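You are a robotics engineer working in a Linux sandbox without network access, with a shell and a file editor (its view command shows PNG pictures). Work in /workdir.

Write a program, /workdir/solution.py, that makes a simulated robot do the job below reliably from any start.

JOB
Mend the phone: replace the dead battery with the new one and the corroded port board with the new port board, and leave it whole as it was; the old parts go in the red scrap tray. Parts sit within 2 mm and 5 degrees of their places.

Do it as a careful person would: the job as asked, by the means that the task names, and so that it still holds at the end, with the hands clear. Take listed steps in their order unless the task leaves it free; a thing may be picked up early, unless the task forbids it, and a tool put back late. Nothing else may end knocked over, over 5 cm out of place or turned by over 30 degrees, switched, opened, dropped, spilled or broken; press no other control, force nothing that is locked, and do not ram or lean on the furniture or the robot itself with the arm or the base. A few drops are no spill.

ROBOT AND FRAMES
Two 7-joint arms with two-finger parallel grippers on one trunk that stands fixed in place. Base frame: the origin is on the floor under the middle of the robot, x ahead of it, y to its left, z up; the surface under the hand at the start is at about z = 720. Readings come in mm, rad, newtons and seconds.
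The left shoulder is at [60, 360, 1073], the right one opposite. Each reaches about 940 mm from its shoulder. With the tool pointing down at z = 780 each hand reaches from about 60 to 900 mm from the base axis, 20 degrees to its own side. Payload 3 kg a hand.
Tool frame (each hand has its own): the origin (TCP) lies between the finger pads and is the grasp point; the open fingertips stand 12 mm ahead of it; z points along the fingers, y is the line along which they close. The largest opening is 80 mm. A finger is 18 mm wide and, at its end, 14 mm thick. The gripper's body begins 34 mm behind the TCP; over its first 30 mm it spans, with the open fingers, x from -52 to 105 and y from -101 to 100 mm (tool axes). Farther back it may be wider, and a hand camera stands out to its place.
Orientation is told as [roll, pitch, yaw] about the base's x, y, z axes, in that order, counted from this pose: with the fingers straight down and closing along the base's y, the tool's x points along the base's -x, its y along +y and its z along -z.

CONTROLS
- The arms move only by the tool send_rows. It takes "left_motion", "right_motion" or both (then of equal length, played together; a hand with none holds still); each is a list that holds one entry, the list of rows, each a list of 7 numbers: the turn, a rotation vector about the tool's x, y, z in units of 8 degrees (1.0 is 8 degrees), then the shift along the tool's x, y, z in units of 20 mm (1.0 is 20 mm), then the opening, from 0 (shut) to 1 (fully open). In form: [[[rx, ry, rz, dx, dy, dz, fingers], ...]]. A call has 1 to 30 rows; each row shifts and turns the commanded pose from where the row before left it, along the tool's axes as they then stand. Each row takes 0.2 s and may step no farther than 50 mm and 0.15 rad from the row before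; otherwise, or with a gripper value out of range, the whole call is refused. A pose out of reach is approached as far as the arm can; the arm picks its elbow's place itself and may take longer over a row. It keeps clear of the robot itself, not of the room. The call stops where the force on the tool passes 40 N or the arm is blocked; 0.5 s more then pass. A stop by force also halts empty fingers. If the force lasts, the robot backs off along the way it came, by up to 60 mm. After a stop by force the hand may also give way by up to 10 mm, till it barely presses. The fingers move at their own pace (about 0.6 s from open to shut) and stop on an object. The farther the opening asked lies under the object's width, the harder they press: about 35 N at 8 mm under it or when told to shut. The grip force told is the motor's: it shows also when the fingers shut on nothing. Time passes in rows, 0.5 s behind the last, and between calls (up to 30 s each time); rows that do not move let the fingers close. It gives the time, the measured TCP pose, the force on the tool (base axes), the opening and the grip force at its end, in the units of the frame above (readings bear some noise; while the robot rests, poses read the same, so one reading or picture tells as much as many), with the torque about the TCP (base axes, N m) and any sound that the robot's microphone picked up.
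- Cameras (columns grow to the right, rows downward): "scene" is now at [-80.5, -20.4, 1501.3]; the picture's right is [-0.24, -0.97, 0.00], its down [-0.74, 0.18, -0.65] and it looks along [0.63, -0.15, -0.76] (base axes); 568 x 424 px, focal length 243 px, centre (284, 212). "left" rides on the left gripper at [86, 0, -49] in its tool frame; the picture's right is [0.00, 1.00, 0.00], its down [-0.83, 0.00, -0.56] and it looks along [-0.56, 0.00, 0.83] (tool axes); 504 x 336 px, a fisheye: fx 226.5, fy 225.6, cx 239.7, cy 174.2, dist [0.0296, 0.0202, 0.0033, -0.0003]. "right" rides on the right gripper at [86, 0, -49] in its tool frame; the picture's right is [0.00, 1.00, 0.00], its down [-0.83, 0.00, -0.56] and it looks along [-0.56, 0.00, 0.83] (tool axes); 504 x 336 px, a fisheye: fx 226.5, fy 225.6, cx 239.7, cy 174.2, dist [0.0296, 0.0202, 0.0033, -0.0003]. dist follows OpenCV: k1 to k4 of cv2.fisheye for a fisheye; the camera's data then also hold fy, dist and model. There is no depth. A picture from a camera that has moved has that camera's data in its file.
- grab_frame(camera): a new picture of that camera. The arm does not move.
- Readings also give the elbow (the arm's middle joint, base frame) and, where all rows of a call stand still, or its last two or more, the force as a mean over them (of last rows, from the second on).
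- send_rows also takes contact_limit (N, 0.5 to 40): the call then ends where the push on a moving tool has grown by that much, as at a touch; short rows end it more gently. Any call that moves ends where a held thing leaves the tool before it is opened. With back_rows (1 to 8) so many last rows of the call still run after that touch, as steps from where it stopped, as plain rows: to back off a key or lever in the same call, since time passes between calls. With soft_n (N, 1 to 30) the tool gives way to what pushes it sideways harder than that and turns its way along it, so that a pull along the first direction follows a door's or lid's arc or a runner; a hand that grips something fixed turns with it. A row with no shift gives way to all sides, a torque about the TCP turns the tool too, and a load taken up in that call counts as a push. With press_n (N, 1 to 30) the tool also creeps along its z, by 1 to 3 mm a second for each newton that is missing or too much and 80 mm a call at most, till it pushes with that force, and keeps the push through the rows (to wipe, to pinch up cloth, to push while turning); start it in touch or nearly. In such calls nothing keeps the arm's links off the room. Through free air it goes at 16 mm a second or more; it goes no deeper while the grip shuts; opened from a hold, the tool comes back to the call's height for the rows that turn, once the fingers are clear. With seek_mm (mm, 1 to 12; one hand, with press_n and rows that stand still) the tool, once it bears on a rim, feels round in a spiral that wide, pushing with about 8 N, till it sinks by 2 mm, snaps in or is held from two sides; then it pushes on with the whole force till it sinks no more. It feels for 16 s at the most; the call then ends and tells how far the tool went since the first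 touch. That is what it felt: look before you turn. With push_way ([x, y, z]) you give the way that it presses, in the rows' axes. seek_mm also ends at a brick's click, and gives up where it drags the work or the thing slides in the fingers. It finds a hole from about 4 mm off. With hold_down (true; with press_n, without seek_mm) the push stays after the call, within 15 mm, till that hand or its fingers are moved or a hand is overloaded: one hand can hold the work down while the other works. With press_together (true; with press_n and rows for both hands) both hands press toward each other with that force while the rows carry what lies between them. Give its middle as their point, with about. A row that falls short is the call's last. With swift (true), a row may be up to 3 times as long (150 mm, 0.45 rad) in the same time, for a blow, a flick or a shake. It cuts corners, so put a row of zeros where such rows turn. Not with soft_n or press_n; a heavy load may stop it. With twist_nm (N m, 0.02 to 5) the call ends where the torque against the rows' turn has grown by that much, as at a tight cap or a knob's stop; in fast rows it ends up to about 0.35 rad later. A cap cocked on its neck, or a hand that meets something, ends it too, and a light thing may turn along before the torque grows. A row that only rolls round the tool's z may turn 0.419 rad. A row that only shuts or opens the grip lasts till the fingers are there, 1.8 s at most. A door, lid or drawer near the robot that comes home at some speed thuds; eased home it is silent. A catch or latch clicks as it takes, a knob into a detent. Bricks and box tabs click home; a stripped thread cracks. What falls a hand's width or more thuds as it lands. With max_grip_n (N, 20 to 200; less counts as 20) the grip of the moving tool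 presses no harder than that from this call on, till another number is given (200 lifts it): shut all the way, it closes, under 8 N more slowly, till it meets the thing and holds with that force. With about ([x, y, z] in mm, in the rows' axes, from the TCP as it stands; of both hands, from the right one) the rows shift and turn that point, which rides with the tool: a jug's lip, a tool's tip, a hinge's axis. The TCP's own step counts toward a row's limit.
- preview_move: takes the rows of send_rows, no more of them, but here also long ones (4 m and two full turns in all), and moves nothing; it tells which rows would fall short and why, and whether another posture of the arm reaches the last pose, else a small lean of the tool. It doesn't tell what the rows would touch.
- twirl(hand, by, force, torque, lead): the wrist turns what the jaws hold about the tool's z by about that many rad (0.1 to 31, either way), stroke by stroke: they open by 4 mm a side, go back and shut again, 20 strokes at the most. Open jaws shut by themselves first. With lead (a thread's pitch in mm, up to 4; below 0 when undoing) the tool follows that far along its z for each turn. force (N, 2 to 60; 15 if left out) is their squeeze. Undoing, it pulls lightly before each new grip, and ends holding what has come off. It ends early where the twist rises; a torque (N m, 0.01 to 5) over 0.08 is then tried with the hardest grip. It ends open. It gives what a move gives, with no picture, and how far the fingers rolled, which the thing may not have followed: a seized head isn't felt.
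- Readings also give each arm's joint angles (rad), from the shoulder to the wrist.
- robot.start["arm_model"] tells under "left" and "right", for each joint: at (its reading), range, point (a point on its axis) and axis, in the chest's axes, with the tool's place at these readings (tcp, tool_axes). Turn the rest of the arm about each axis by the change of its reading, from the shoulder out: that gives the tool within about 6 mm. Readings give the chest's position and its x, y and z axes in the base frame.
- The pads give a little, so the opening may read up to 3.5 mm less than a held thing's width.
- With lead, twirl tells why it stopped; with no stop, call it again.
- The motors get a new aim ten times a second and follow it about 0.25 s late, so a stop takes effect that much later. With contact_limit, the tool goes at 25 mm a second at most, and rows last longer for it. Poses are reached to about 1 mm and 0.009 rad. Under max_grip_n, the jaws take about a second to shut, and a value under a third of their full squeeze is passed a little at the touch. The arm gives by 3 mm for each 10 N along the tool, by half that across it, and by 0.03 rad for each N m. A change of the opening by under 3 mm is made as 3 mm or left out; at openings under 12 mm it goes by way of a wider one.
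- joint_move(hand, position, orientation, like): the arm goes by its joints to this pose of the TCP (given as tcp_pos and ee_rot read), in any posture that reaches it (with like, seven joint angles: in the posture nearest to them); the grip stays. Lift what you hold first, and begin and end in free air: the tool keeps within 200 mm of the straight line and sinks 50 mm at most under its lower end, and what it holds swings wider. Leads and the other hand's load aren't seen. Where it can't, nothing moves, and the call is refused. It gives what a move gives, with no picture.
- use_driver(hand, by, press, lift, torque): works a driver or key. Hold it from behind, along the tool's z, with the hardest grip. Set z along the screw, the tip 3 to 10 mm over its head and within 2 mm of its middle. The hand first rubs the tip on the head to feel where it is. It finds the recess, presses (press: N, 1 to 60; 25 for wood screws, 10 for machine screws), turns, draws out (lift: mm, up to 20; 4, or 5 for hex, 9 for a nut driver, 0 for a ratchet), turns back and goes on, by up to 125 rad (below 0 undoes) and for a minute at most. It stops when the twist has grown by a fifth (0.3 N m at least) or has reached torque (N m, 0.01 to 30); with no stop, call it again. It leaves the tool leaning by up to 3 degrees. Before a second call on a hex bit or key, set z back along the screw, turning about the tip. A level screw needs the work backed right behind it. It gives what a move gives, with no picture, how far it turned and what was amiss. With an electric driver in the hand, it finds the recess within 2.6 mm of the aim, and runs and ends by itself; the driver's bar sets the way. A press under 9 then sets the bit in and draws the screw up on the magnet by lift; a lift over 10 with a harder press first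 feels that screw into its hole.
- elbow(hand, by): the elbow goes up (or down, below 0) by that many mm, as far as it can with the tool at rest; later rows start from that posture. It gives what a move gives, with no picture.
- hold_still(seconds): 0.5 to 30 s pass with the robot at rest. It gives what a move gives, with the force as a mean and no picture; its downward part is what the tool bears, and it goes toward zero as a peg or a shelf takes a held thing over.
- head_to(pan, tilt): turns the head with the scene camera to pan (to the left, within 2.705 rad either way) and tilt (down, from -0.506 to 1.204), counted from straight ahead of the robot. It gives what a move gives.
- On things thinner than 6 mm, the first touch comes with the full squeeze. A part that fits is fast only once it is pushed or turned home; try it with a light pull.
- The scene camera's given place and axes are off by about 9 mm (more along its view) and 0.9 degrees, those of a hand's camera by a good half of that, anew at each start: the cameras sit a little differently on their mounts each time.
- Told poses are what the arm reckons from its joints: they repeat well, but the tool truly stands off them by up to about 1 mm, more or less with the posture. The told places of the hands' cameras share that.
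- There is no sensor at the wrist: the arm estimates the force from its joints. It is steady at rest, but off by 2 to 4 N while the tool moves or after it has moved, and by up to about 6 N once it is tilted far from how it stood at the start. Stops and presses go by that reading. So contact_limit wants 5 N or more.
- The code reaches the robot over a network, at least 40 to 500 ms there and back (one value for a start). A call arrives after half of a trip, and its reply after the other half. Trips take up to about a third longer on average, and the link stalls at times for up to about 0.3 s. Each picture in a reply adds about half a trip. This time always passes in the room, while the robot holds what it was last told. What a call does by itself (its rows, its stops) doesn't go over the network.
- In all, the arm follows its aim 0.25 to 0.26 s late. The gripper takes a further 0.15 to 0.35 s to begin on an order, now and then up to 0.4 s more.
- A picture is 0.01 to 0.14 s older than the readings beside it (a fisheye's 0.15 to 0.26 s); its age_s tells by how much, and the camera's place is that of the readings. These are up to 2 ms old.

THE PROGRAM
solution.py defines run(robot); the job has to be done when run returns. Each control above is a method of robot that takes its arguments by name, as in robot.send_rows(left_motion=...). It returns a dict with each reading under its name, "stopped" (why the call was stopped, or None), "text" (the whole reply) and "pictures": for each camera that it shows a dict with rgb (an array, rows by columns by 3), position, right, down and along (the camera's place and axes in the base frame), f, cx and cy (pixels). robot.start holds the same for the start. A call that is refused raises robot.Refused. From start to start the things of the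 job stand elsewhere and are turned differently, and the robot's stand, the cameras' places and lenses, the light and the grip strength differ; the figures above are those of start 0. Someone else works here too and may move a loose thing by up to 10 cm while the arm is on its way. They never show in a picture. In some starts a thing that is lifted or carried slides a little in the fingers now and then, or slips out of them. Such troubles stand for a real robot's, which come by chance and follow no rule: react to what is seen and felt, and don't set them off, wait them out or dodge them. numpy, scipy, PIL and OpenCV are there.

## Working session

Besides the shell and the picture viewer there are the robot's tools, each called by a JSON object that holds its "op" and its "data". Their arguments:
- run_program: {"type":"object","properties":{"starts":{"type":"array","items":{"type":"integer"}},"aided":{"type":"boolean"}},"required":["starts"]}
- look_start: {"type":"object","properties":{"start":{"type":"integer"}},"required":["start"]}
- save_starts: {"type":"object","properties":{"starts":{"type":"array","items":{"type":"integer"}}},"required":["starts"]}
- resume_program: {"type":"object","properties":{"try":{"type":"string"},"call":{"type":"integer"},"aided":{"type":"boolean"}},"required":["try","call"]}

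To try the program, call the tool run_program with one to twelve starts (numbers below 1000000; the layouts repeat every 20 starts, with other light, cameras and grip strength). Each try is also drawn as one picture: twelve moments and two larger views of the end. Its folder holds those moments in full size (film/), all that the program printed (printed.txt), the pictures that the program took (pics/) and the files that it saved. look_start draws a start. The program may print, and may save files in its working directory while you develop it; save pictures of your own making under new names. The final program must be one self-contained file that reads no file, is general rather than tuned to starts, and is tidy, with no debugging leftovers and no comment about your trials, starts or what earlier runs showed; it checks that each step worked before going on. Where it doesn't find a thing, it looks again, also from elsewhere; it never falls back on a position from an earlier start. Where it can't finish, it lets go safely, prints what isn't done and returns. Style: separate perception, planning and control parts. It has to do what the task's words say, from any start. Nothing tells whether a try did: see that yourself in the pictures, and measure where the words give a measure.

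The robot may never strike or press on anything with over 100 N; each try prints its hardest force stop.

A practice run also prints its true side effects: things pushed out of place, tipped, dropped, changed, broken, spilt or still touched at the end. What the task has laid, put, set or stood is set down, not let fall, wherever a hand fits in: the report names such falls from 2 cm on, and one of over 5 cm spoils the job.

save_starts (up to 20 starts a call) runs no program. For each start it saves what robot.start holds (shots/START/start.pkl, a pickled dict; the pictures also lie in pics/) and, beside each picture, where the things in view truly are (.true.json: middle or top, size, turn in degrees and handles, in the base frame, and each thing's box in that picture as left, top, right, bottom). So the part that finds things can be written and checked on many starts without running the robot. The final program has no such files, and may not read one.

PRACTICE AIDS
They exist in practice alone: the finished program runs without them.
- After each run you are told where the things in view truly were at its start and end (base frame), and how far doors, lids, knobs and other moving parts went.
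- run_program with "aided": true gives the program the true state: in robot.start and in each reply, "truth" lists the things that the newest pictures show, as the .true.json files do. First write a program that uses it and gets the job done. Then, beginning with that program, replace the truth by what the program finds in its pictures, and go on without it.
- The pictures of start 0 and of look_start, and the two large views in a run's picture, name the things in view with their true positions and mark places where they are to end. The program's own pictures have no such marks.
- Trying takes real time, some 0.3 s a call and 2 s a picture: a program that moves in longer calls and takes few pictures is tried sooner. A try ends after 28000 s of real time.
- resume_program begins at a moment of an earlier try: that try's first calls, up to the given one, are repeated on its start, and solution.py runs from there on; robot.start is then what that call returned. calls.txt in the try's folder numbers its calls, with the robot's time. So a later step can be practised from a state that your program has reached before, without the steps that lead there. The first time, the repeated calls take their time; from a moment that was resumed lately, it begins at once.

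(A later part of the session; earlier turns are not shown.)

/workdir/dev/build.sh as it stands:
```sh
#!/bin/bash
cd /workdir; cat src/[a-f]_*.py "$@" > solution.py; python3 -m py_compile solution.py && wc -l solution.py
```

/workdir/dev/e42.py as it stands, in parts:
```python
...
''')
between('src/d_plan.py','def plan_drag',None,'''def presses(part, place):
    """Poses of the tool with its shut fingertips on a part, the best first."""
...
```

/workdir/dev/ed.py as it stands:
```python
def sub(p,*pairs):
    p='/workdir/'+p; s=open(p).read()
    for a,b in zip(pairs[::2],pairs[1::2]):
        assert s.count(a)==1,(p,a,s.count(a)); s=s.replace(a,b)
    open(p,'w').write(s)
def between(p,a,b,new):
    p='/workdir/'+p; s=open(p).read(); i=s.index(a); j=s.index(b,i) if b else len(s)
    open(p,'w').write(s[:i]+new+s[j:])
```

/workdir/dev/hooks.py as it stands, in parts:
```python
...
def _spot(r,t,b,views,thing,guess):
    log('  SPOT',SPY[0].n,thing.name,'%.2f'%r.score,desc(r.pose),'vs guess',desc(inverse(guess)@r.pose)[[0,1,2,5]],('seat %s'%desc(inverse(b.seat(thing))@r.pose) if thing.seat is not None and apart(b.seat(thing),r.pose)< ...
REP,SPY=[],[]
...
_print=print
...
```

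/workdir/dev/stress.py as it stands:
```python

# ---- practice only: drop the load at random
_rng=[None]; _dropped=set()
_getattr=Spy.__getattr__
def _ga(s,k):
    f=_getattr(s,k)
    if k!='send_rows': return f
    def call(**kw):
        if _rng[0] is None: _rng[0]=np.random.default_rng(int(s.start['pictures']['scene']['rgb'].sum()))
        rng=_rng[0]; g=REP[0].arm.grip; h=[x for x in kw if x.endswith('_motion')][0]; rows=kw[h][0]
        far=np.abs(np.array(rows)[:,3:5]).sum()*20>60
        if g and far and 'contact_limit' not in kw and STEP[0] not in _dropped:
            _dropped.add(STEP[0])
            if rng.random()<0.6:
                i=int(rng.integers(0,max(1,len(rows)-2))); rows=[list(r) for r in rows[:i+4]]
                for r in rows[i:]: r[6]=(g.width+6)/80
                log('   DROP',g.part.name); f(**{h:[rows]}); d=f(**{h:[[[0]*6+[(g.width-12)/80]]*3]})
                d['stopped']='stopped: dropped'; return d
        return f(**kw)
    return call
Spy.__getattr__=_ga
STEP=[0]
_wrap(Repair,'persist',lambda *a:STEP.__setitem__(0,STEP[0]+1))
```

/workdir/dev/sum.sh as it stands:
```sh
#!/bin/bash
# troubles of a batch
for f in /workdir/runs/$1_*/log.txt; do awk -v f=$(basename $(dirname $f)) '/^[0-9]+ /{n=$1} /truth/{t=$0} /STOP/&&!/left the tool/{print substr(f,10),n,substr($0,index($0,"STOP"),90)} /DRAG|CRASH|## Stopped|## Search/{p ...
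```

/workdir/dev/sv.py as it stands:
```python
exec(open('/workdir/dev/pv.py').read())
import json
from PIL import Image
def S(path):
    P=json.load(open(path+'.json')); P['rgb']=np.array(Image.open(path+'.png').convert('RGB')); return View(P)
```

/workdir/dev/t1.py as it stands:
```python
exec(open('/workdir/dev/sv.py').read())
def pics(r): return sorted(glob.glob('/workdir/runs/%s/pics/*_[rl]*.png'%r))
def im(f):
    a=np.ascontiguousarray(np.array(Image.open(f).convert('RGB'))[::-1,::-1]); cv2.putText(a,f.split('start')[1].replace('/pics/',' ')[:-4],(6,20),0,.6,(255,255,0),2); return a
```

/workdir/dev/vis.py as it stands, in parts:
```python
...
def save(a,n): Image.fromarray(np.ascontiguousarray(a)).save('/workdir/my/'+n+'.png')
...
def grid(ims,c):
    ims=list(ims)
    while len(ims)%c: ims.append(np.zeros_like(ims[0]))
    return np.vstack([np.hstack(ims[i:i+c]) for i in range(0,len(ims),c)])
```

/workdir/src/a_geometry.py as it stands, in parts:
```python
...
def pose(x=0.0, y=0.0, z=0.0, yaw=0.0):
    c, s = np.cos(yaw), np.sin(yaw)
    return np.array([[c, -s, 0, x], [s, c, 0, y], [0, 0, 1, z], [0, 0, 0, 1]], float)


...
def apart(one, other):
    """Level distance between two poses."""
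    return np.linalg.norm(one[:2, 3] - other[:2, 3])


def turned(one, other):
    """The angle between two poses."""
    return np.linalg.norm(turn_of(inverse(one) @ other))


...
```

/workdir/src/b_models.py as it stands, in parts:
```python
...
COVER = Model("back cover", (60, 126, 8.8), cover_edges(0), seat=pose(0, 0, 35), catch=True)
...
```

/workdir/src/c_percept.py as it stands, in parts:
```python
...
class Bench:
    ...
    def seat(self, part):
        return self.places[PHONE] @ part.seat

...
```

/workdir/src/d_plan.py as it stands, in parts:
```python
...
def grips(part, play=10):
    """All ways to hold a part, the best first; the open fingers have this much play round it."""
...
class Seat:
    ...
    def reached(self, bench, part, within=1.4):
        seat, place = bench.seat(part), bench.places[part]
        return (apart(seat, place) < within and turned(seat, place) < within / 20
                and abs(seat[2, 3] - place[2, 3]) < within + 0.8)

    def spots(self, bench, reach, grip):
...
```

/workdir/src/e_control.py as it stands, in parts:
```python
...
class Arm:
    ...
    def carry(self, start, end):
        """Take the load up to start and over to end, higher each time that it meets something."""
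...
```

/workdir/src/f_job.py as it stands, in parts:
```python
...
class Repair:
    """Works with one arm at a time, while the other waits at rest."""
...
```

```bash
cd /workdir; n=$(grep -n "CARRY back cover h68 went 125 of 125" runs/051_start702/log.txt | tail -1 | cut -d: -f1); sed -n "$((n-6)),\$p" runs/051_start702/log.txt | grep -v " pic \| n1 " | sed 's/  */ /g; s/vs guess/g/; s/\[ /[/g' | cut -c1-130 | head -62
```

```text
441 t800 l n5 [679.6 18.5 742.7] [0. -0.2 -90.2] o59.6 g20 F[1.7 0.2 1.2] 
 truth back cover [680. 18. 733. -180. 0.]
442 t803 l n10 [679.3 18.3 788.6] [0. -0.2 -90.2] o59.6 g20 F[0.7 0.1 -0.1] 
 truth back cover [679. 18. 779. -180. 0.]
443 t809 l n16 [560. -18.1 788.3] [0. -0.2 -90.2] o59.6 g19 F[1.7 1.8 -0.6] CL 
 truth back cover [560. -19. 778. -180. 0.]
 CARRY back cover h68 went 125 of 125 turn 0 
444 t810 l n2 [560. -18. 788.2] [0. -0.2 -90.2] o59.6 g20 F[2. 1.9 -0.3] 
 track []
447 t813 l n4 [559.9 -18.4 775.9] [0. -0.2 -90.2] o59.6 g20 F[1.9 1.9 1.3] CL 
 truth back cover [560. -19. 766. -180. 0.]
448 t814 l n2 [559.6 -17.1 776. ] [0. -0.2 -90.2] o59.6 g19 F[1.9 1.8 1.7] 
 truth back cover [560. -17. 766. -180. 0.]
449 t817 l n22 [560.2 -17.6 770.2] [0. -0.2 -90.2] o59.6 g20 F[1. 0.5 3.6] CL touch
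 truth back cover [560. -18. 760. -180. 0.]
450 t819 l n3 [560.2 -17.6 770.2] [0. -0.2 -90.2] o67.7 g0 F[1.1 0.5 3.3] 
451 t826 l n30 [569.6 12.7 831.2] [-0.1 -0.1 134.8] o67.7 g0 F[-0.1 1.4 1.8] 
454 t829 l n6 [529.9 -27.2 831.8] [-0.1 -0.1 134.8] o67.7 g0 F[0.3 -1.3 1.8] 
 SPOT 456 back cover 1.00 [560.5 -17.7 757.3 0. 0.4 -179.9] g [-0.3 0.2 2.3 0.2] seat [-0.7 -0. 2.3 0. 0.4 0. ] 0.3s
 PLAN back cover Seat [0. 0. 1.8 0. 0. 180. ] 0.0 10 [559.8 -17.7 755. 0. 0. -180. ] 0.0s
457 t836 l n29 [560.4 -17.5 778.7] [0.2 0.1 -89.9] o70.6 g0 F[0.1 0.5 1.7] 
458 t838 l n2 [560.4 -17.5 778.7] [0.2 0.1 -89.9] o70.6 g0 F[0. 0.5 1.7] 
459 t841 l n12 [560.8 -17.7 770.9] [0.2 0.1 -89.9] o70.6 g0 F[-0.9 -0.7 0.3] CL 
460 t843 l n4 [560.4 -17.9 771. ] [0.1 0.1 -89.9] o59.4 g19 F[-1.4 -0.6 0.1] 
461 t844 l n5 [560.2 -17.8 779.7] [0.1 0.1 -89.9] o59.4 g19 F[2. 0.1 0.8] 
 truth back cover [560. -18. 769. 180. 0.]
462 t846 l n3 [560.2 -17.8 787.9] [0.2 0.1 -89.9] o59.4 g18 F[1. -0.6 1. ] 
 truth back cover [561. -18. 778. 180. 0.]
 CARRY back cover h68 went 0 of 0 turn 0 
464 t848 l n2 [560.2 -17.8 787.8] [0.2 0.1 -89.9] o59.4 g18 F[0.9 -0.6 1. ] 
 track []
467 t850 l n5 [559.9 -17.7 776.4] [0.2 0.1 -90. ] o59.4 g18 F[0.7 1.1 2. ] CL 
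 truth back cover [560. -18. 766. 180. 0.]
468 t852 l n2 [559.8 -17.7 775.4] [0.2 0.1 -90. ] o59.4 g18 F[-0.2 0.5 2.3] 
469 t855 l n22 [559.6 -17.9 770.7] [0.1 0.1 -90. ] o59.4 g18 F[1.5 0.5 2.1] CL touch
 truth back cover [560. -18. 760. 180. 0.]
470 t857 l n3 [559.6 -17.4 770.8] [0.1 0.1 -90. ] o68.4 g0 F[1.9 0.4 2. ] 
471 t864 l n30 [568.5 12.8 832.1] [-0.3 0. 135.2] o68.4 g0 F[0.7 1.2 0.8] 
474 t867 l n6 [529.7 -27.2 832.2] [-0.3 0. 135.2] o68.4 g0 F[1.5 0.4 -0.2] 
 SPOT 476 back cover 1.00 [560.1 -17.4 757.3 -0.1 0.2 180. ] g [-0.5 -0.3 2.3 -0. ] seat [-0.4 -0.4 2.3 -0.1 0.2 -0. ] 0.2s
 PLAN back cover Seat [0. 0. 1.8 0. 0. 180. ] 0.0 10 [559.7 -17.8 755. 0. 0. 180. ] 0.0s
477 t875 l n29 [560. -17.7 778.7] [0. -0.1 -89.9] o68.4 g0 F[1.5 0.5 2.5] 
478 t876 l n2 [560. -17.8 778.7] [0.1 -0.2 -89.9] o68.4 g0 F[1.7 -0.1 2.3] 
479 t879 l n12 [560.1 -17.5 771.4] [0. -0.2 -89.9] o68.4 g0 F[1.5 1.3 2.7] CL 
480 t881 l n4 [560. -17.6 771.5] [0.1 -0.2 -89.9] o59.4 g18 F[1.6 1.2 2.7] 
481 t882 l n5 [560. -16.9 780.3] [0. -0.2 -89.9] o59.4 g18 F[3.4 1.1 -0.4] 
 truth back cover [560. -17. 769. 180. 0.]
482 t884 l n3 [560. -17.4 788.3] [0.1 -0.2 -89.9] o59.4 g18 F[1.9 -0.2 0.9] 
 truth back cover [560. -17. 777. 180. 0.]
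 CARRY back cover h68 went 1 of 1 turn 0 
484 t886 l n2 [559.9 -18.3 788.2] [0.1 -0.2 -89.9] o59.4 g19 F[2. -0.4 1. ] 
 track []
487 t888 l n4 [560. -18.1 776.1] [0.1 -0.2 -89.9] o59.4 g18 F[0.9 1.6 1.7] CL 
 truth back cover [560. -18. 765. 180. 0.]
488 t889 l n2 [560. -18. 776.2] [0.1 -0.2 -89.9] o59.4 g19 F[0.9 1.5 1.7] 
489 t893 l n22 [560.1 -18.2 771.4] [0. -0.2 -89.9] o59.4 g19 F[1.6 1. 1.9] CL touch
 truth back cover [560. -18. 760. 180. 0.]
490 t894 l n3 [560.1 -18.2 771.4] [0. -0.2 -89.9] o68.4 g0 F[1.6 1.1 1.7] 
491 t901 l n30 [569.5 12. 831.2] [0. 0. 135.2] o68.4 g0 F[2.1 0.2 1.2] 
494 t904 l n6 [530. -27.5 831.2] [0. 0. 135.2] o68.4 g0 F[2.8 0.5 -0.1] 
 SPOT 496 back cover 1.00 [560.5 -18.2 756.9 -0.1 -0.1 179.7] g [-0.4 0.1 1.9 -0.4] seat [-0.5 0.3 1.9 -0.1 -0.1 -0.2] 0.3s
497 t910 l n11 [560. -17.7 782.8] [0.2 -0.3 90. ] o20.4 g0 F[1.4 0.2 1.2] 
```

```bash
cd /workdir; grep -B12 -A12 "did not get down" runs/051_start674/log.txt | grep -v " pic \| n1 " | sed 's/  */ /g; s/vs guess/g/; s/\[ /[/g' | cut -c1-130
```

```text
319 t570 r n6 [673.2 18.1 811.1] [-8.7 -5. 90.4] o20.5 g0 F[0.7 -0.5 -1.4] 
 SPOT 321 back cover 0.87 [731.6 18.1 720. 0. 0. 179.9] g [-0. 0.1 0. -0. ] 0.2s
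 PLAN back cover Seat [0. 0. 1.8 0. 0. 0. ] 0.0 10 [610.6 -17.8 755. 0. 0. 180. ] 0.0s
322 t574 r n5 [731.3 18. 771.1] [-0.1 0.1 90.1] o69.8 g0 F[-0.2 -0.6 -0.9] 
 truth back cover [784. 52. 725. 180. 0.]
323 t577 r n10 [731.9 18.3 742.8] [-0.2 0.1 90.2] o69.8 g0 F[0.4 -0.5 0.4] CL 
 truth back cover [803. 65. 724. 180. 0.]
324 t578 r n2 [732. 18.5 741.8] [-0.2 0.1 90.1] o69.8 g0 F[0.6 -1.4 0.7] 
325 t581 r n12 [732.6 19.1 741.4] [-0.7 -0.1 90.1] o69.8 g0 F[0.2 -1. 0.8] CL touch
## Trying again: the fingers did not get down round the back cover.
326 t583 r n7 [729. 17.5 810.7] [-8.8 -5. 90.1] o69.8 g0 F[-0.1 -1.8 -1.3] 
329 t586 r n6 [673.1 18.4 810.6] [-8.5 -5.1 90.5] o69.8 g0 F[1. -1. -1.8] 
 SPOT 331 back cover 1.00 [805.7 65.2 720. 0. 0. 179.2] g [-74.1 -47.2 0. -0.7] 0.9s
332 t594 r n22 [640. -160.2 1060.5] [-0.1 0.2 0.3] o69.8 g0 F[0.7 0.7 -1.4] 
333 t596 r JM [389.8 -360. 1114.3] off [-0.24 -0.02 -0.3 ] [0.02 -0.73 -0.01 2.62 -0.01 1.25 0.01] [-89. -363. 1364.] o69.8 
334 t598 l JM [639.6 160. 1052.8] off [-0.16 -0.02 -0.1 ] [0.37 0.21 -0.04 1.84 0.01 1.09 0.33] [199. 310. 1365.] o80.0 
335 t602 l n14 [579.2 -88.8 962.4] [0.2 0. 44.7] o80.0 g0 F[-0.5 2.5 -0.8] 
```

```bash
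cd /workdir/dev; cat > /tmp/a.py <<'E'
exec(open('ed.py').read())
sub('src/d_plan.py','''        return (apart(seat, place) < within and turned(seat, place) < within / 20
                and abs(seat[2, 3] - place[2, 3]) < within + 0.8)
''','''        proud = 1.3 if part.catch else 0        # till it is pushed home
        return (apart(seat, place) < within and turned(seat, place) < within / 20
                and abs(seat[2, 3] - place[2, 3]) < within + 0.8 + proud)
''')
E
python3 - < /tmp/a.py; cd ..; cat > dev/x3.py <<'E'

def _run(robot):
    s=Repair(robot); a=s.arm; a.aim_opening=0; a.grip=next(grips(COVER))
    a.carry(a.aim,pose(110,0)@a.aim)
    _print(open('log.txt').read().replace('  ',' ')[:1500])
E
dev/build.sh dev/hooks.py dev/x3.py
```

```text
1876 solution.py
```

{"op": "resume_program", "data": {"try": "049_start702", "call": 50, "aided": true}}

```text
start 702: the program ran to its end; ended at 109 s after 5 calls; force stops 0; side effects: ph cover is still touched; picture: runs/052_start702/film.png
truly, at the start (base frame, mm): new port board middle [379.0, -7.0, 732.0], turned 168.0 degrees; new battery middle [374.0, -92.0, 732.0], turned -177.0 degrees; back cover middle [560.0, -18.0, 759.0], turned -180.0 degrees; red scrap tray top [755.0, -143.0, 724.0], turned -180.0 degrees; leaflet middle [533.0, -376.0, 853.0], turned -168.0 degrees; clamped phone middle [560.0, -27.0, 740.0], turned -180.0 degrees; red scrap tray middle [755.0, -143.0, 734.0], turned -180.0 degrees
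truly, at the end (base frame, mm): new port board middle [379.0, -7.0, 732.0], turned 168.0 degrees; new battery middle [374.0, -92.0, 732.0], turned -177.0 degrees; loudspeaker middle [562.0, 31.0, 759.0], turned -180.0 degrees; coil plate middle [562.0, -12.0, 759.0], turned -180.0 degrees; back cover middle [670.0, -18.0, 771.0], turned -180.0 degrees; dead battery middle [561.0, -12.0, 758.0], turned -180.0 degrees; corroded port board middle [561.0, 31.0, 757.0], turned -180.0 degrees; red scrap tray top [755.0, -143.0, 724.0], turned -180.0 degrees; clamped phone middle [561.0, -27.0, 740.0], turned -180.0 degrees; red scrap tray middle [755.0, -143.0, 734.0], turned -180.0 degrees; camera module middle [959.0, 2.0, 734.0], turned 15.0 degrees; new parts mat middle [376.0, -57.0, 725.0], turned 177.0 degrees; camera bezel middle [960.0, 67.0, 731.0], turned -168.0 degrees; charge port board middle [959.0, -118.0, 732.0], turned -12.0 degrees; charge port board middle [958.0, -183.0, 732.0], turned 163.0 degrees; ribbed drying mat middle [1005.0, -58.0, 725.0], turned -180.0 degrees
1 t101 r n2 [560.3 -18.4 778.8] [ 0.1 0. 90. ] o59.4 g18 F[ 0.  0.8 -0.3]  
2 t102 r n14 [562.8 -18.2 779.2] [ 0.1 0.1 90.1] o59.4 g19 F[ 0.  0.5 -0.1] CL touch
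  truth back cover [ 562. -18. 764. -180.  0.]
 CARRY back cover h59 went 3 of 110 turn 0 MET o59
3 t103 r n3 [562.7 -18.2 784.1] [ 0.1 0.1 90.1] o59.4 g19 F[-0.3 0.1 0.4]  
  truth back cover [ 562. -18. 770. -180.  0.]
4 t108 r n14 [670.4 -18.7 785.1] [ 0.1 0.1 90.1] o59.4 g19 F[-0.2 1.1 -0.1] CL 
  truth back cover [ 670. -18. 771. -180.  0.]
 CARRY back cover h65 went 108 of 108 turn 0 
5 t109 r n2 [670.3 -18.6 785.1] [ 0.1 0.1 90.1] o59.4 g19 F[-0.3 1. -0.1]
```

```bash
cd /workdir; sed -i "s/if g and far and 'contact_limit' not in kw and/if g and far and/" dev/stress.py; dev/build.sh dev/hooks.py dev/stress.py
```

```text
1894 solution.py
```

{"op": "run_program", "data": {"starts": [683,688,691,697], "aided": true}}

```text
start 683: the program ran to its end; ended at 1097 s after 686 calls; force stops 0; side effects: none; picture: runs/053_start683/film.png
truly, at the start (base frame, mm): new port board middle [391.0, -73.0, 732.0], turned 180.0 degrees; new battery middle [405.0, -157.0, 732.0], turned -165.0 degrees; back cover middle [560.0, -18.0, 759.0], turned -180.0 degrees; red scrap tray top [755.0, -143.0, 724.0], turned -180.0 degrees; leaflet middle [619.0, -359.0, 853.0], turned 177.0 degrees; new parts mat middle [399.0, -123.0, 725.0], turned -171.0 degrees; clamped phone middle [560.0, -27.0, 740.0], turned -180.0 degrees; red scrap tray middle [755.0, -143.0, 734.0], turned -180.0 degrees
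truly, at the end (base frame, mm): new port board middle [560.0, 31.0, 757.0], turned 180.0 degrees; new battery middle [560.0, -12.0, 758.0], turned 180.0 degrees; back cover middle [560.0, -18.0, 759.0], turned -180.0 degrees; dead battery middle [739.0, -102.0, 726.0], turned 180.0 degrees; corroded port board middle [754.0, -166.0, 726.0], turned -1.0 degrees; red scrap tray top [756.0, -143.0, 724.0], turned -180.0 degrees; leaflet middle [619.0, -359.0, 853.0], turned 177.0 degrees

start 688: the program ran to its end; ended at 919 s after 561 calls; force stops 0; side effects: none; picture: runs/053_start688/film.png
truly, at the start (base frame, mm): new port board middle [428.0, -85.0, 732.0], turned 180.0 degrees; new battery middle [442.0, -169.0, 732.0], turned -165.0 degrees; back cover middle [610.0, -18.0, 759.0], turned -180.0 degrees; red scrap tray top [805.0, -143.0, 724.0], turned -180.0 degrees; leaflet middle [542.0, -364.0, 853.0], turned -173.0 degrees; clamped phone middle [610.0, -27.0, 740.0], turned -180.0 degrees; new parts mat middle [436.0, -134.0, 725.0], turned -171.0 degrees; red scrap tray middle [805.0, -143.0, 734.0], turned -180.0 degrees
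truly, at the end (base frame, mm): new port board middle [611.0, 31.0, 757.0], turned 180.0 degrees; new battery middle [611.0, -12.0, 758.0], turned 180.0 degrees; back cover middle [610.0, -18.0, 759.0], turned 180.0 degrees; dead battery middle [804.0, -174.0, 726.0], turned -180.0 degrees; corroded port board middle [797.0, -110.0, 726.0], turned 91.0 degrees; red scrap tray top [805.0, -143.0, 724.0], turned 180.0 degrees; leaflet middle [542.0, -364.0, 853.0], turned -173.0 degrees

start 691: the program ran to its end; ended at 994 s after 635 calls; force stops 0; side effects: none; picture: runs/053_start691/film.png
truly, at the start (base frame, mm): new port board middle [379.0, -51.0, 732.0], turned 160.0 degrees; new battery middle [363.0, -135.0, 732.0], turned 175.0 degrees; back cover middle [560.0, -68.0, 759.0], turned -180.0 degrees; red scrap tray top [755.0, -193.0, 724.0], turned -180.0 degrees; leaflet middle [511.0, -397.0, 853.0], turned -179.0 degrees; new parts mat middle [369.0, -100.0, 725.0], turned 169.0 degrees; clamped phone middle [560.0, -77.0, 740.0], turned -180.0 degrees; red scrap tray middle [755.0, -193.0, 734.0], turned -180.0 degrees
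truly, at the end (base frame, mm): new port board middle [561.0, -19.0, 757.0], turned 180.0 degrees; new battery middle [560.0, -62.0, 758.0], turned -180.0 degrees; back cover middle [560.0, -68.0, 759.0], turned -180.0 degrees; dead battery middle [756.0, -162.0, 726.0], turned 180.0 degrees; corroded port board middle [754.0, -170.0, 730.0], turned 0.0 degrees; red scrap tray top [755.0, -193.0, 724.0], turned 180.0 degrees; leaflet middle [511.0, -397.0, 853.0], turned -179.0 degrees

start 697: the program ran to its end; ended at 1716 s after 945 calls; force stops 0; side effects: none; picture: runs/053_start697/film.png
truly, at the start (base frame, mm): new port board middle [355.0, -55.0, 732.0], turned -175.0 degrees; new battery middle [377.0, -138.0, 732.0], turned -160.0 degrees; back cover middle [560.0, -68.0, 759.0], turned -180.0 degrees; red scrap tray top [755.0, -193.0, 724.0], turned -180.0 degrees; leaflet middle [508.0, -437.0, 853.0], turned 176.0 degrees; clamped phone middle [560.0, -77.0, 740.0], turned -180.0 degrees; new parts mat middle [368.0, -104.0, 725.0], turned -166.0 degrees; red scrap tray middle [755.0, -193.0, 734.0], turned -180.0 degrees
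truly, at the end (base frame, mm): new port board middle [560.0, -18.0, 757.0], turned 180.0 degrees; new battery middle [560.0, -62.0, 758.0], turned -180.0 degrees; back cover middle [560.0, -68.0, 759.0], turned -180.0 degrees; dead battery middle [753.0, -193.0, 726.0], turned 1.0 degrees; corroded port board middle [753.0, -217.0, 730.0], turned 180.0 degrees; red scrap tray top [755.0, -193.0, 724.0], turned -180.0 degrees; leaflet middle [508.0, -437.0, 853.0], turned 176.0 degrees
```

```bash
cd /workdir; dev/sum.sh 053 | grep -v "is not held"; grep -h "MET o" runs/053*/log.txt | awk '{print $NF}' | tr '\n' ' '; grep -h CARRY runs/053*/log.txt | grep -o " h[0-9]*" | sort | uniq -c | tr '\n' ' '; dev/build.sh
```

```text
683 109 ## Searching for the loudspeaker.
683 228 ## Searching for the corroded port board.
683 424 ## Searching for the new battery.
683 END 686 drops 6
688 END 561 drops 4
691 187 ## Searching for the corroded port board.
691 END 635 drops 6
697 61 ## Searching for the back cover.
697 342  7 (right hand): the held thing left the tool |  corroded port board [ 650. -133. 722. -137. 180.]
697 349 ## Searching for the corroded port board.
697 580 ## Searching for the new battery.
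697 END 945 drops 10
o42 o32 o32 o32 o32 o48 o48 o32 o32 o41 o41 o32 o32 o32 o41 o48 o48 o41 o41 o32 o32 o32 o32 o41 o41 o48      11  h50      19  h58       2  h60       7  h62      10  h64       9  h66       8  h68       3  h72       1  h78 1797 solution.py
```

```bash
cd /workdir; cp -r src old/src_054; grep -c "hooks\|Spy" solution.py; awk 'length>100' solution.py | wc -l; python3 -m pyflakes solution.py 2>&1 | head
```

```text
0
0
python3.13: No module named pyflakes
```

{"op": "run_program", "data": {"starts": [710,711,712,713,714,715,716,717,718,719]}}

```text
start 710: the program ran to its end; ended at 966 s after 515 calls; force stops 0; side effects: none; picture: runs/054_start710/film.png
truly, at the start (base frame, mm): new port board middle [459.0, -149.0, 732.0], turned -175.0 degrees; new battery middle [479.0, -232.0, 732.0], turned -160.0 degrees; back cover middle [660.0, -118.0, 759.0], turned -180.0 degrees; red scrap tray top [855.0, -243.0, 724.0], turned -180.0 degrees; clamped phone middle [660.0, -127.0, 740.0], turned -180.0 degrees; new parts mat middle [471.0, -198.0, 725.0], turned -166.0 degrees; leaflet middle [723.0, -439.0, 853.0], turned 180.0 degrees
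truly, at the end (base frame, mm): new port board middle [660.0, -69.0, 757.0], turned -180.0 degrees; new battery middle [660.0, -112.0, 758.0], turned -180.0 degrees; back cover middle [660.0, -118.0, 759.0], turned 180.0 degrees; dead battery middle [857.0, -242.0, 726.0], turned -180.0 degrees; red scrap tray top [855.0, -243.0, 724.0], turned -180.0 degrees; new parts mat middle [471.0, -198.0, 725.0], turned -166.0 degrees
Done: take off the back cover.
Done: take out the coil plate.
Done: take out the loudspeaker.
Trying again: the dead battery is not held; the fingers are 0 mm apart.
Trying again: the right hand was stopped in row 5 (right hand): the held thing left the tool; the commanded pose is now the measured one.
Done: put the dead battery in the scrap tray.
Done: put the corroded port board in the scrap tray.
Done: fit the new port board.
Done: fit the new battery.
Trying again: the loudspeaker is not held; the fingers are 0 mm apart.
Searching for the loudspeaker.
Done: refit the loudspeaker.
Done: refit the coil plate.
Done: refit the back cover.
Done: see that the dead battery is still in the tray.
Done: see that the corroded port board is still in the tray.

start 711: the program ran to its end; ended at 592 s after 371 calls; force stops 0; side effects: none; picture: runs/054_start711/film.png
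truly, at the start (base frame, mm): new port board middle [379.0, -51.0, 732.0], turned 160.0 degrees; new battery middle [363.0, -134.0, 732.0], turned 175.0 degrees; back cover middle [560.0, -68.0, 759.0], turned -180.0 degrees; red scrap tray top [755.0, -193.0, 724.0], turned -180.0 degrees; leaflet middle [511.0, -397.0, 853.0], turned -179.0 degrees; clamped phone middle [560.0, -77.0, 740.0], turned -180.0 degrees; new parts mat middle [369.0, -100.0, 725.0], turned 169.0 degrees; red scrap tray middle [755.0, -193.0, 734.0], turned -180.0 degrees
truly, at the end (base frame, mm): new port board middle [560.0, -19.0, 757.0], turned -180.0 degrees; new battery middle [560.0, -62.0, 758.0], turned -180.0 degrees; back cover middle [560.0, -68.0, 759.0], turned -180.0 degrees; dead battery middle [755.0, -161.0, 726.0], turned -180.0 degrees; corroded port board middle [715.0, -177.0, 726.0], turned 90.0 degrees; red scrap tray top [755.0, -193.0, 724.0], turned -180.0 degrees; leaflet middle [511.0, -397.0, 853.0], turned -179.0 degrees
Done: take off the back cover.
Done: take out the coil plate.
Done: take out the loudspeaker.
Done: put the dead battery in the scrap tray.
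Done: put the corroded port board in the scrap tray.
Done: fit the new port board.
Done: fit the new battery.
Done: refit the loudspeaker.
Done: refit the coil plate.
Done: refit the back cover.
Done: see that the dead battery is still in the tray.
Done: see that the corroded port board is still in the tray.

start 712: the program ran to its end; ended at 601 s after 372 calls; force stops 0; side effects: none; picture: runs/054_start712/film.png
truly, at the start (base frame, mm): new port board middle [398.0, -72.0, 732.0], turned 168.0 degrees; new battery middle [394.0, -157.0, 732.0], turned -177.0 degrees; back cover middle [560.0, -18.0, 759.0], turned -180.0 degrees; red scrap tray top [755.0, -143.0, 724.0], turned -180.0 degrees; leaflet middle [491.0, -389.0, 853.0], turned -180.0 degrees; new parts mat middle [396.0, -122.0, 725.0], turned 177.0 degrees; clamped phone middle [560.0, -27.0, 740.0], turned -180.0 degrees; red scrap tray middle [755.0, -143.0, 734.0], turned -180.0 degrees
truly, at the end (base frame, mm): new port board middle [560.0, 31.0, 757.0], turned -180.0 degrees; new battery middle [560.0, -12.0, 758.0], turned 180.0 degrees; back cover middle [560.0, -18.0, 759.0], turned -180.0 degrees; dead battery middle [755.0, -174.0, 726.0], turned -180.0 degrees; corroded port board middle [754.0, -112.0, 726.0], turned -180.0 degrees; red scrap tray top [755.0, -143.0, 724.0], turned 180.0 degrees; leaflet middle [491.0, -389.0, 853.0], turned -180.0 degrees
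Done: take off the back cover.
Done: take out the coil plate.
Done: take out the loudspeaker.
Done: put the dead battery in the scrap tray.
Done: put the corroded port board in the scrap tray.
Done: fit the new port board.
Done: fit the new battery.
Done: refit the loudspeaker.
Done: refit the coil plate.
Done: refit the back cover.
Done: see that the dead battery is still in the tray.
Done: see that the corroded port board is still in the tray.

start 713: the program ran to its end; ended at 647 s after 378 calls; force stops 0; side effects: none; picture: runs/054_start713/film.png
truly, at the start (base frame, mm): new port board middle [362.0, -43.0, 732.0], turned 170.0 degrees; new battery middle [361.0, -128.0, 732.0], turned -175.0 degrees; back cover middle [560.0, -18.0, 759.0], turned -180.0 degrees; red scrap tray top [755.0, -143.0, 724.0], turned -180.0 degrees; leaflet middle [578.0, -410.0, 853.0], turned 176.0 degrees; clamped phone middle [560.0, -27.0, 740.0], turned -180.0 degrees; new parts mat middle [361.0, -93.0, 725.0], turned 179.0 degrees
truly, at the end (base frame, mm): new port board middle [561.0, 32.0, 757.0], turned 180.0 degrees; new battery middle [561.0, -12.0, 758.0], turned 180.0 degrees; back cover middle [560.0, -18.0, 759.0], turned -180.0 degrees; dead battery middle [755.0, -173.0, 726.0], turned 180.0 degrees; corroded port board middle [754.0, -111.0, 726.0], turned 180.0 degrees; red scrap tray top [755.0, -143.0, 724.0], turned -180.0 degrees; leaflet middle [578.0, -410.0, 853.0], turned 176.0 degrees
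Done: take off the back cover.
Done: take out the coil plate.
Done: take out the loudspeaker.
Done: put the dead battery in the scrap tray.
Done: put the corroded port board in the scrap tray.
Done: fit the new port board.
Done: fit the new battery.
Done: refit the loudspeaker.
Done: refit the coil plate.
Done: refit the back cover.
Done: see that the dead battery is still in the tray.
Done: see that the corroded port board is still in the tray.

start 714: the program ran to its end; ended at 915 s after 447 calls; force stops 0; side effects: none; picture: runs/054_start714/film.png
truly, at the start (base frame, mm): new port board middle [431.0, 24.0, 732.0], turned 175.0 degrees; new battery middle [436.0, -61.0, 732.0], turned -170.0 degrees; back cover middle [610.0, -18.0, 759.0], turned -180.0 degrees; red scrap tray top [805.0, -143.0, 724.0], turned -180.0 degrees; leaflet middle [572.0, -348.0, 853.0], turned 175.0 degrees; clamped phone middle [610.0, -27.0, 740.0], turned -180.0 degrees; red scrap tray middle [805.0, -143.0, 734.0], turned -180.0 degrees; new parts mat middle [434.0, -26.0, 725.0], turned -176.0 degrees
truly, at the end (base frame, mm): back cover middle [610.0, -18.0, 759.0], turned 180.0 degrees; dead battery middle [805.0, -166.0, 726.0], turned -180.0 degrees; red scrap tray top [805.0, -143.0, 724.0], turned -180.0 degrees; leaflet middle [572.0, -348.0, 853.0], turned 175.0 degrees
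Done: take off the back cover.
Done: take out the coil plate.
Done: take out the loudspeaker.
Done: put the dead battery in the scrap tray.
Done: put the corroded port board in the scrap tray.
Done: fit the new port board.
Done: fit the new battery.
Done: refit the loudspeaker.
Done: refit the coil plate.
Trying again: the back cover is not held; the fingers are 0 mm apart.
Done: refit the back cover.
Done: see that the dead battery is still in the tray.
Done: see that the corroded port board is still in the tray.

start 715: the program ran to its end; ended at 787 s after 431 calls; force stops 0; side effects: none; picture: runs/054_start715/film.png
truly, at the start (base frame, mm): new port board middle [388.0, -52.0, 732.0], turned 163.0 degrees; new battery middle [375.0, -136.0, 732.0], turned 178.0 degrees; back cover middle [560.0, -18.0, 759.0], turned -180.0 degrees; red scrap tray top [755.0, -143.0, 724.0], turned -180.0 degrees; leaflet middle [580.0, -379.0, 853.0], turned -179.0 degrees; clamped phone middle [560.0, -27.0, 740.0], turned -180.0 degrees; new parts mat middle [380.0, -101.0, 725.0], turned 172.0 degrees; red scrap tray middle [755.0, -143.0, 734.0], turned -180.0 degrees
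truly, at the end (base frame, mm): new port board middle [560.0, 31.0, 757.0], turned 180.0 degrees; new battery middle [560.0, -12.0, 758.0], turned -180.0 degrees; back cover middle [560.0, -18.0, 759.0], turned 180.0 degrees; dead battery middle [754.0, -143.0, 726.0], turned -180.0 degrees; corroded port board middle [755.0, -95.0, 726.0], turned -180.0 degrees; red scrap tray top [755.0, -143.0, 724.0], turned -180.0 degrees; leaflet middle [580.0, -379.0, 853.0], turned -179.0 degrees
Done: take off the back cover.
Done: take out the coil plate.
Done: take out the loudspeaker.
Trying again: the dead battery is not held; the fingers are 1 mm apart.
Searching for the dead battery.
Done: put the dead battery in the scrap tray.
Done: put the corroded port board in the scrap tray.
Done: fit the new port board.
Done: fit the new battery.
Done: refit the loudspeaker.
Done: refit the coil plate.
Done: refit the back cover.
Done: see that the dead battery is still in the tray.
Done: see that the corroded port board is still in the tray.

start 716: the program ran to its end; ended at 600 s after 371 calls; force stops 0; side effects: none; picture: runs/054_start716/film.png
truly, at the start (base frame, mm): new port board middle [402.0, -205.0, 732.0], turned 161.0 degrees; new battery middle [388.0, -289.0, 732.0], turned 176.0 degrees; back cover middle [560.0, -118.0, 759.0], turned -180.0 degrees; red scrap tray top [755.0, -243.0, 724.0], turned -180.0 degrees; clamped phone middle [560.0, -127.0, 740.0], turned -180.0 degrees; leaflet middle [658.0, -503.0, 853.0], turned 177.0 degrees; new parts mat middle [394.0, -254.0, 725.0], turned 170.0 degrees; red scrap tray middle [755.0, -243.0, 734.0], turned -180.0 degrees; camera bezel middle [960.0, -33.0, 731.0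], turned -168.0 degrees; camera module middle [959.0, -98.0, 734.0], turned 15.0 degrees
truly, at the end (base frame, mm): new port board middle [560.0, -69.0, 757.0], turned 180.0 degrees; new battery middle [560.0, -112.0, 758.0], turned 180.0 degrees; back cover middle [560.0, -118.0, 759.0], turned 180.0 degrees; dead battery middle [755.0, -274.0, 726.0], turned 180.0 degrees; corroded port board middle [755.0, -211.0, 726.0], turned 180.0 degrees; red scrap tray top [755.0, -243.0, 724.0], turned 180.0 degrees; new parts mat middle [394.0, -254.0, 725.0], turned 170.0 degrees; leaflet middle [658.0, -503.0, 853.0], turned 177.0 degrees
Done: take off the back cover.
Done: take out the coil plate.
Done: take out the loudspeaker.
Done: put the dead battery in the scrap tray.
Done: put the corroded port board in the scrap tray.
Done: fit the new port board.
Done: fit the new battery.
Done: refit the loudspeaker.
Done: refit the coil plate.
Done: refit the back cover.
Done: see that the dead battery is still in the tray.
Done: see that the corroded port board is still in the tray.

start 717: the program ran to its end; ended at 640 s after 391 calls; force stops 0; side effects: none; picture: runs/054_start717/film.png
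truly, at the start (base frame, mm): new port board middle [355.0, -55.0, 732.0], turned -175.0 degrees; new battery middle [377.0, -138.0, 732.0], turned -160.0 degrees; back cover middle [560.0, -68.0, 759.0], turned -180.0 degrees; red scrap tray top [755.0, -193.0, 724.0], turned -180.0 degrees; leaflet middle [508.0, -437.0, 853.0], turned 176.0 degrees; clamped phone middle [560.0, -77.0, 740.0], turned -180.0 degrees; new parts mat middle [368.0, -104.0, 725.0], turned -166.0 degrees; camera bezel middle [960.0, 18.0, 731.0], turned -168.0 degrees
truly, at the end (base frame, mm): new port board middle [560.0, -19.0, 757.0], turned 180.0 degrees; new battery middle [560.0, -62.0, 758.0], turned 180.0 degrees; back cover middle [560.0, -68.0, 759.0], turned -180.0 degrees; dead battery middle [755.0, -225.0, 726.0], turned 180.0 degrees; corroded port board middle [720.0, -143.0, 726.0], turned 157.0 degrees; red scrap tray top [755.0, -193.0, 724.0], turned -180.0 degrees; leaflet middle [508.0, -437.0, 853.0], turned 176.0 degrees
Done: take off the back cover.
Done: take out the coil plate.
Done: take out the loudspeaker.
Done: put the dead battery in the scrap tray.
Trying again: the corroded port board is not held; the fingers are 11 mm apart.
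Done: put the corroded port board in the scrap tray.
Done: fit the new port board.
Done: fit the new battery.
Done: refit the loudspeaker.
Done: refit the coil plate.
Done: refit the back cover.
Done: see that the dead battery is still in the tray.
Done: see that the corroded port board is still in the tray.

start 718: the program ran to its end; ended at 659 s after 371 calls; force stops 0; side effects: none; picture: runs/054_start718/film.png
truly, at the start (base frame, mm): new port board middle [351.0, -89.0, 732.0], turned 165.0 degrees; new battery middle [342.0, -174.0, 732.0], turned 180.0 degrees; back cover middle [560.0, -18.0, 759.0], turned -180.0 degrees; red scrap tray top [755.0, -143.0, 724.0], turned -180.0 degrees; leaflet middle [638.0, -393.0, 853.0], turned -172.0 degrees; new parts mat middle [346.0, -139.0, 725.0], turned 174.0 degrees; clamped phone middle [560.0, -27.0, 740.0], turned -180.0 degrees; red scrap tray middle [755.0, -143.0, 734.0], turned -180.0 degrees
truly, at the end (base frame, mm): new port board middle [560.0, 31.0, 757.0], turned 180.0 degrees; new battery middle [560.0, -12.0, 758.0], turned -180.0 degrees; back cover middle [560.0, -18.0, 759.0], turned 180.0 degrees; dead battery middle [755.0, -174.0, 726.0], turned -180.0 degrees; corroded port board middle [755.0, -110.0, 726.0], turned -180.0 degrees; red scrap tray top [755.0, -143.0, 724.0], turned -180.0 degrees; leaflet middle [638.0, -393.0, 853.0], turned -172.0 degrees
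Done: take off the back cover.
Done: take out the coil plate.
Done: take out the loudspeaker.
Done: put the dead battery in the scrap tray.
Done: put the corroded port board in the scrap tray.
Done: fit the new port board.
Done: fit the new battery.
Done: refit the loudspeaker.
Done: refit the coil plate.
Done: refit the back cover.
Done: see that the dead battery is still in the tray.
Done: see that the corroded port board is still in the tray.

start 719: the program ran to its end; ended at 620 s after 365 calls; force stops 0; side effects: none; picture: runs/054_start719/film.png
truly, at the start (base frame, mm): new port board middle [399.0, -47.0, 732.0], turned 147.0 degrees; new battery middle [364.0, -125.0, 732.0], turned 162.0 degrees; back cover middle [560.0, -68.0, 759.0], turned -180.0 degrees; red scrap tray top [755.0, -193.0, 724.0], turned -180.0 degrees; leaflet middle [543.0, -420.0, 853.0], turned -180.0 degrees; clamped phone middle [560.0, -77.0, 740.0], turned -180.0 degrees; red scrap tray middle [755.0, -193.0, 734.0], turned -180.0 degrees; new parts mat middle [379.0, -93.0, 725.0], turned 156.0 degrees
truly, at the end (base frame, mm): new port board middle [560.0, -19.0, 757.0], turned 180.0 degrees; new battery middle [560.0, -62.0, 758.0], turned -179.0 degrees; back cover middle [560.0, -68.0, 759.0], turned -180.0 degrees; dead battery middle [755.0, -160.0, 726.0], turned -180.0 degrees; corroded port board middle [755.0, -217.0, 726.0], turned -180.0 degrees; red scrap tray top [755.0, -193.0, 724.0], turned -180.0 degrees; leaflet middle [543.0, -420.0, 853.0], turned -180.0 degrees
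Done: take off the back cover.
Done: take out the coil plate.
Done: take out the loudspeaker.
Done: put the dead battery in the scrap tray.
Done: put the corroded port board in the scrap tray.
Done: fit the new port board.
Done: fit the new battery.
Done: refit the loudspeaker.
Done: refit the coil plate.
Done: refit the back cover.
Done: see that the dead battery is still in the tray.
Done: see that the corroded port board is still in the tray.
```

```bash
cd /workdir/dev; cat rp.py; cat > /tmp/a.py <<'E'
exec(open('t1.py').read())
A=[];B=[]
for s in range(710,720):
    p=pics('054_start%d'%s)
    A.append(cv2.resize(im(p[-1]),(378,252),interpolation=cv2.INTER_AREA))
    # last picture that shows the coil's copper ring in the phone from close by
    best=None
    for f in p[-30:]:
        a=np.array(Image.open(f).convert('RGB')).astype(int)[60:280,120:380]
        cu=((a[...,0]>a[...,1]*1.25)&(a[...,1]>a[...,2]*1.3)&(a[...,0]>90)).sum()
        if cu>1500: best=f
    B.append(cv2.resize(im(best or p[-12]),(378,252),interpolation=cv2.INTER_AREA))
save(grid(A+B,5),'a')
E
python3 - < /tmp/a.py
```

```text
exec(open('/workdir/dev/t1.py').read())
def R(run,n,mount=NOMINAL_MOUNT,side='right',op=30):
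    p='/workdir/runs/%s/pics/%03d_%s'%(run,n,side)
    P=json.load(open(p+'.json')); P['rgb']=np.array(Image.open(p+'.png').convert('RGB'))
    T=View(P).camera@inverse(NOMINAL_MOUNT)
    return View(P,T,mount,placed([s.grown(2.5) for s in finger_solids(op)],T))
def calib(run,ns,scene=7):
    b=Bench(S('/workdir/runs/%s/pics/%03d_scene'%(run,scene)))
    s=detect([R(run,n,op=80) for n in ns[:2]],CLOSED_PHONE,b.places[PHONE],STRAY,freedoms=FREE); ph=levelled(s.pose)
    b.shift((ph-b.places[PHONE])[:2,3]); b.note(PHONE,at_height(ph,TABLE))
    m=raised(NOMINAL_MOUNT,ph[2,3]-TABLE)
    m,s=fit_mount([R(run,n,m,op=80) for n in ns[2:]],CLOSED_PHONE,b.places[PHONE],m); b.note(PHONE,s.pose)
    return b,m
```

View /workdir/my/a.png

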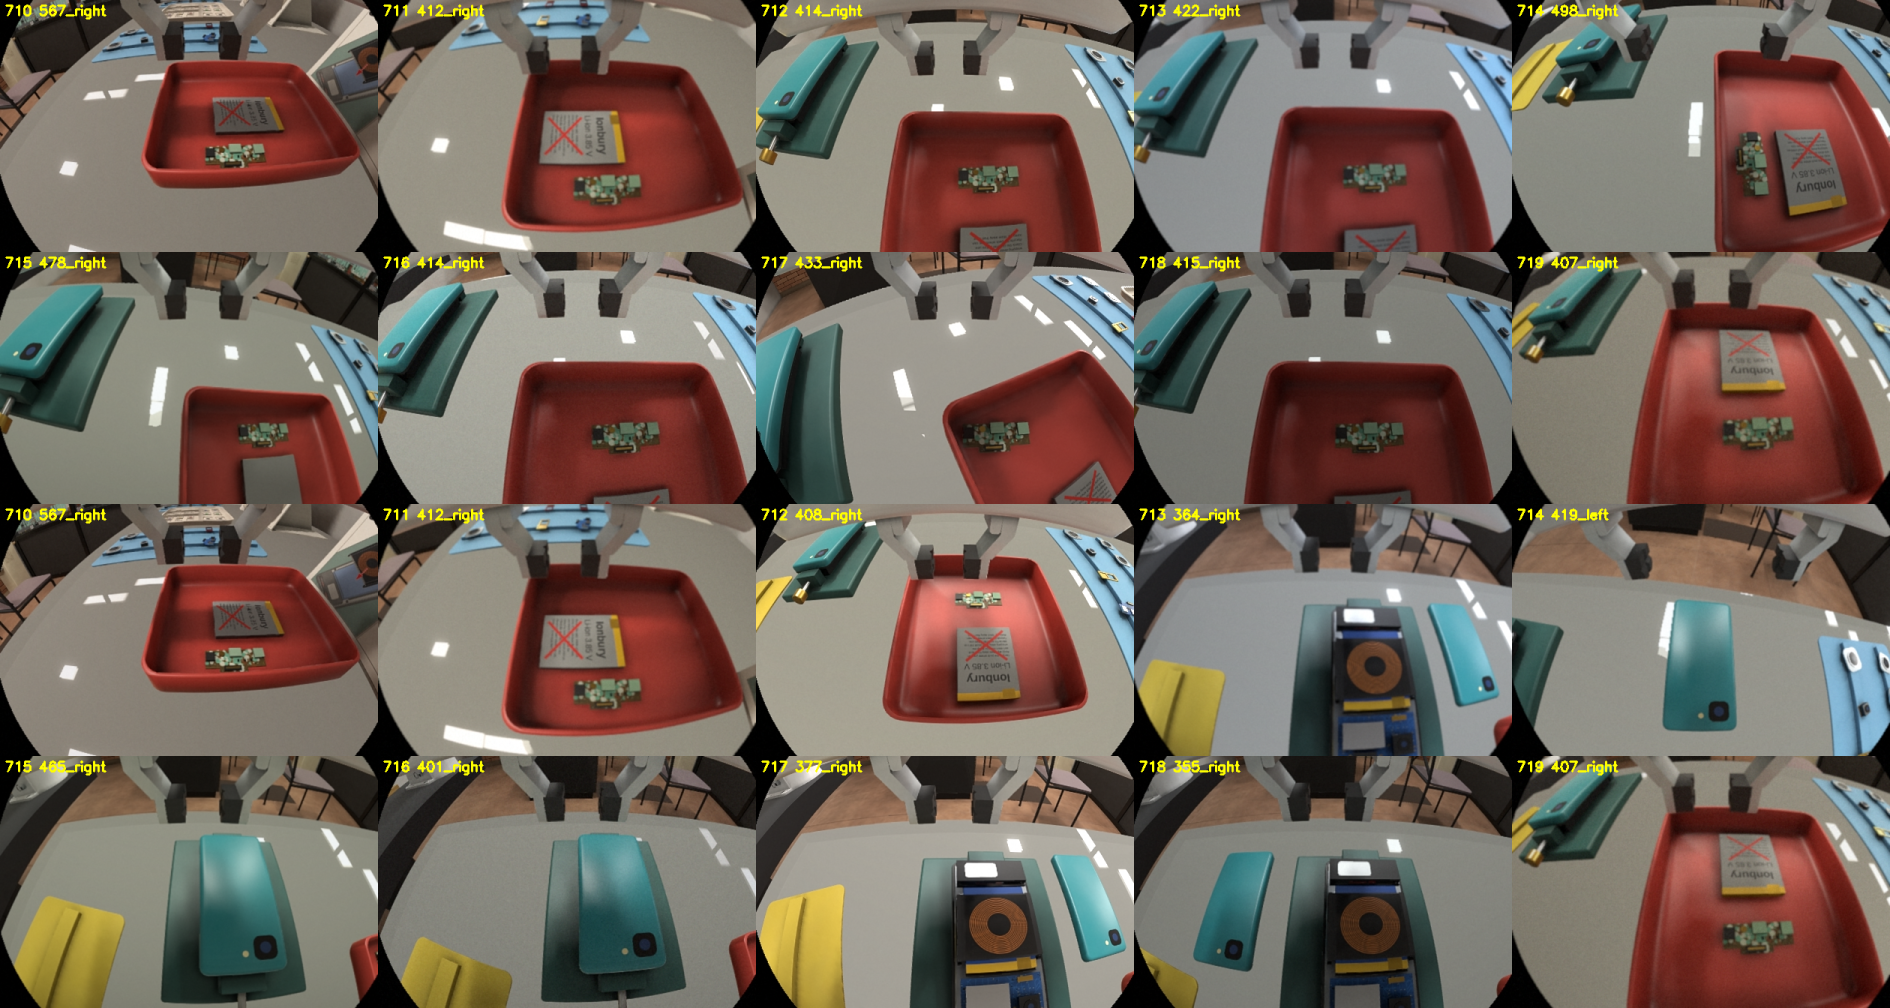

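```bash
cd /workdir/dev; cat > /tmp/a.py <<'E'
exec(open('t1.py').read())
B=[]
for s in range(710,720):
    p=pics('054_start%d'%s)
    best=None
    for f in p[-45:-11]:
        a=np.array(Image.open(f).convert('RGB')).astype(int)[::-1,::-1][230:330,140:360]
        if ((a[...,2]>a[...,1]*1.4)&(a[...,2]>a[...,0]*2)&(a[...,2]>50)).sum()>700: best=f
    a=im(best or p[-12]); c=np.ascontiguousarray(a[80:336,130:400]); cv2.putText(c,'%d %s'%(s,(best or p[-12])[-13:-10]),(4,16),0,.5,(255,255,0),1); B.append(c)
save(grid(B,5),'a')
E
python3 - < /tmp/a.py
```

```text
(no output)
```

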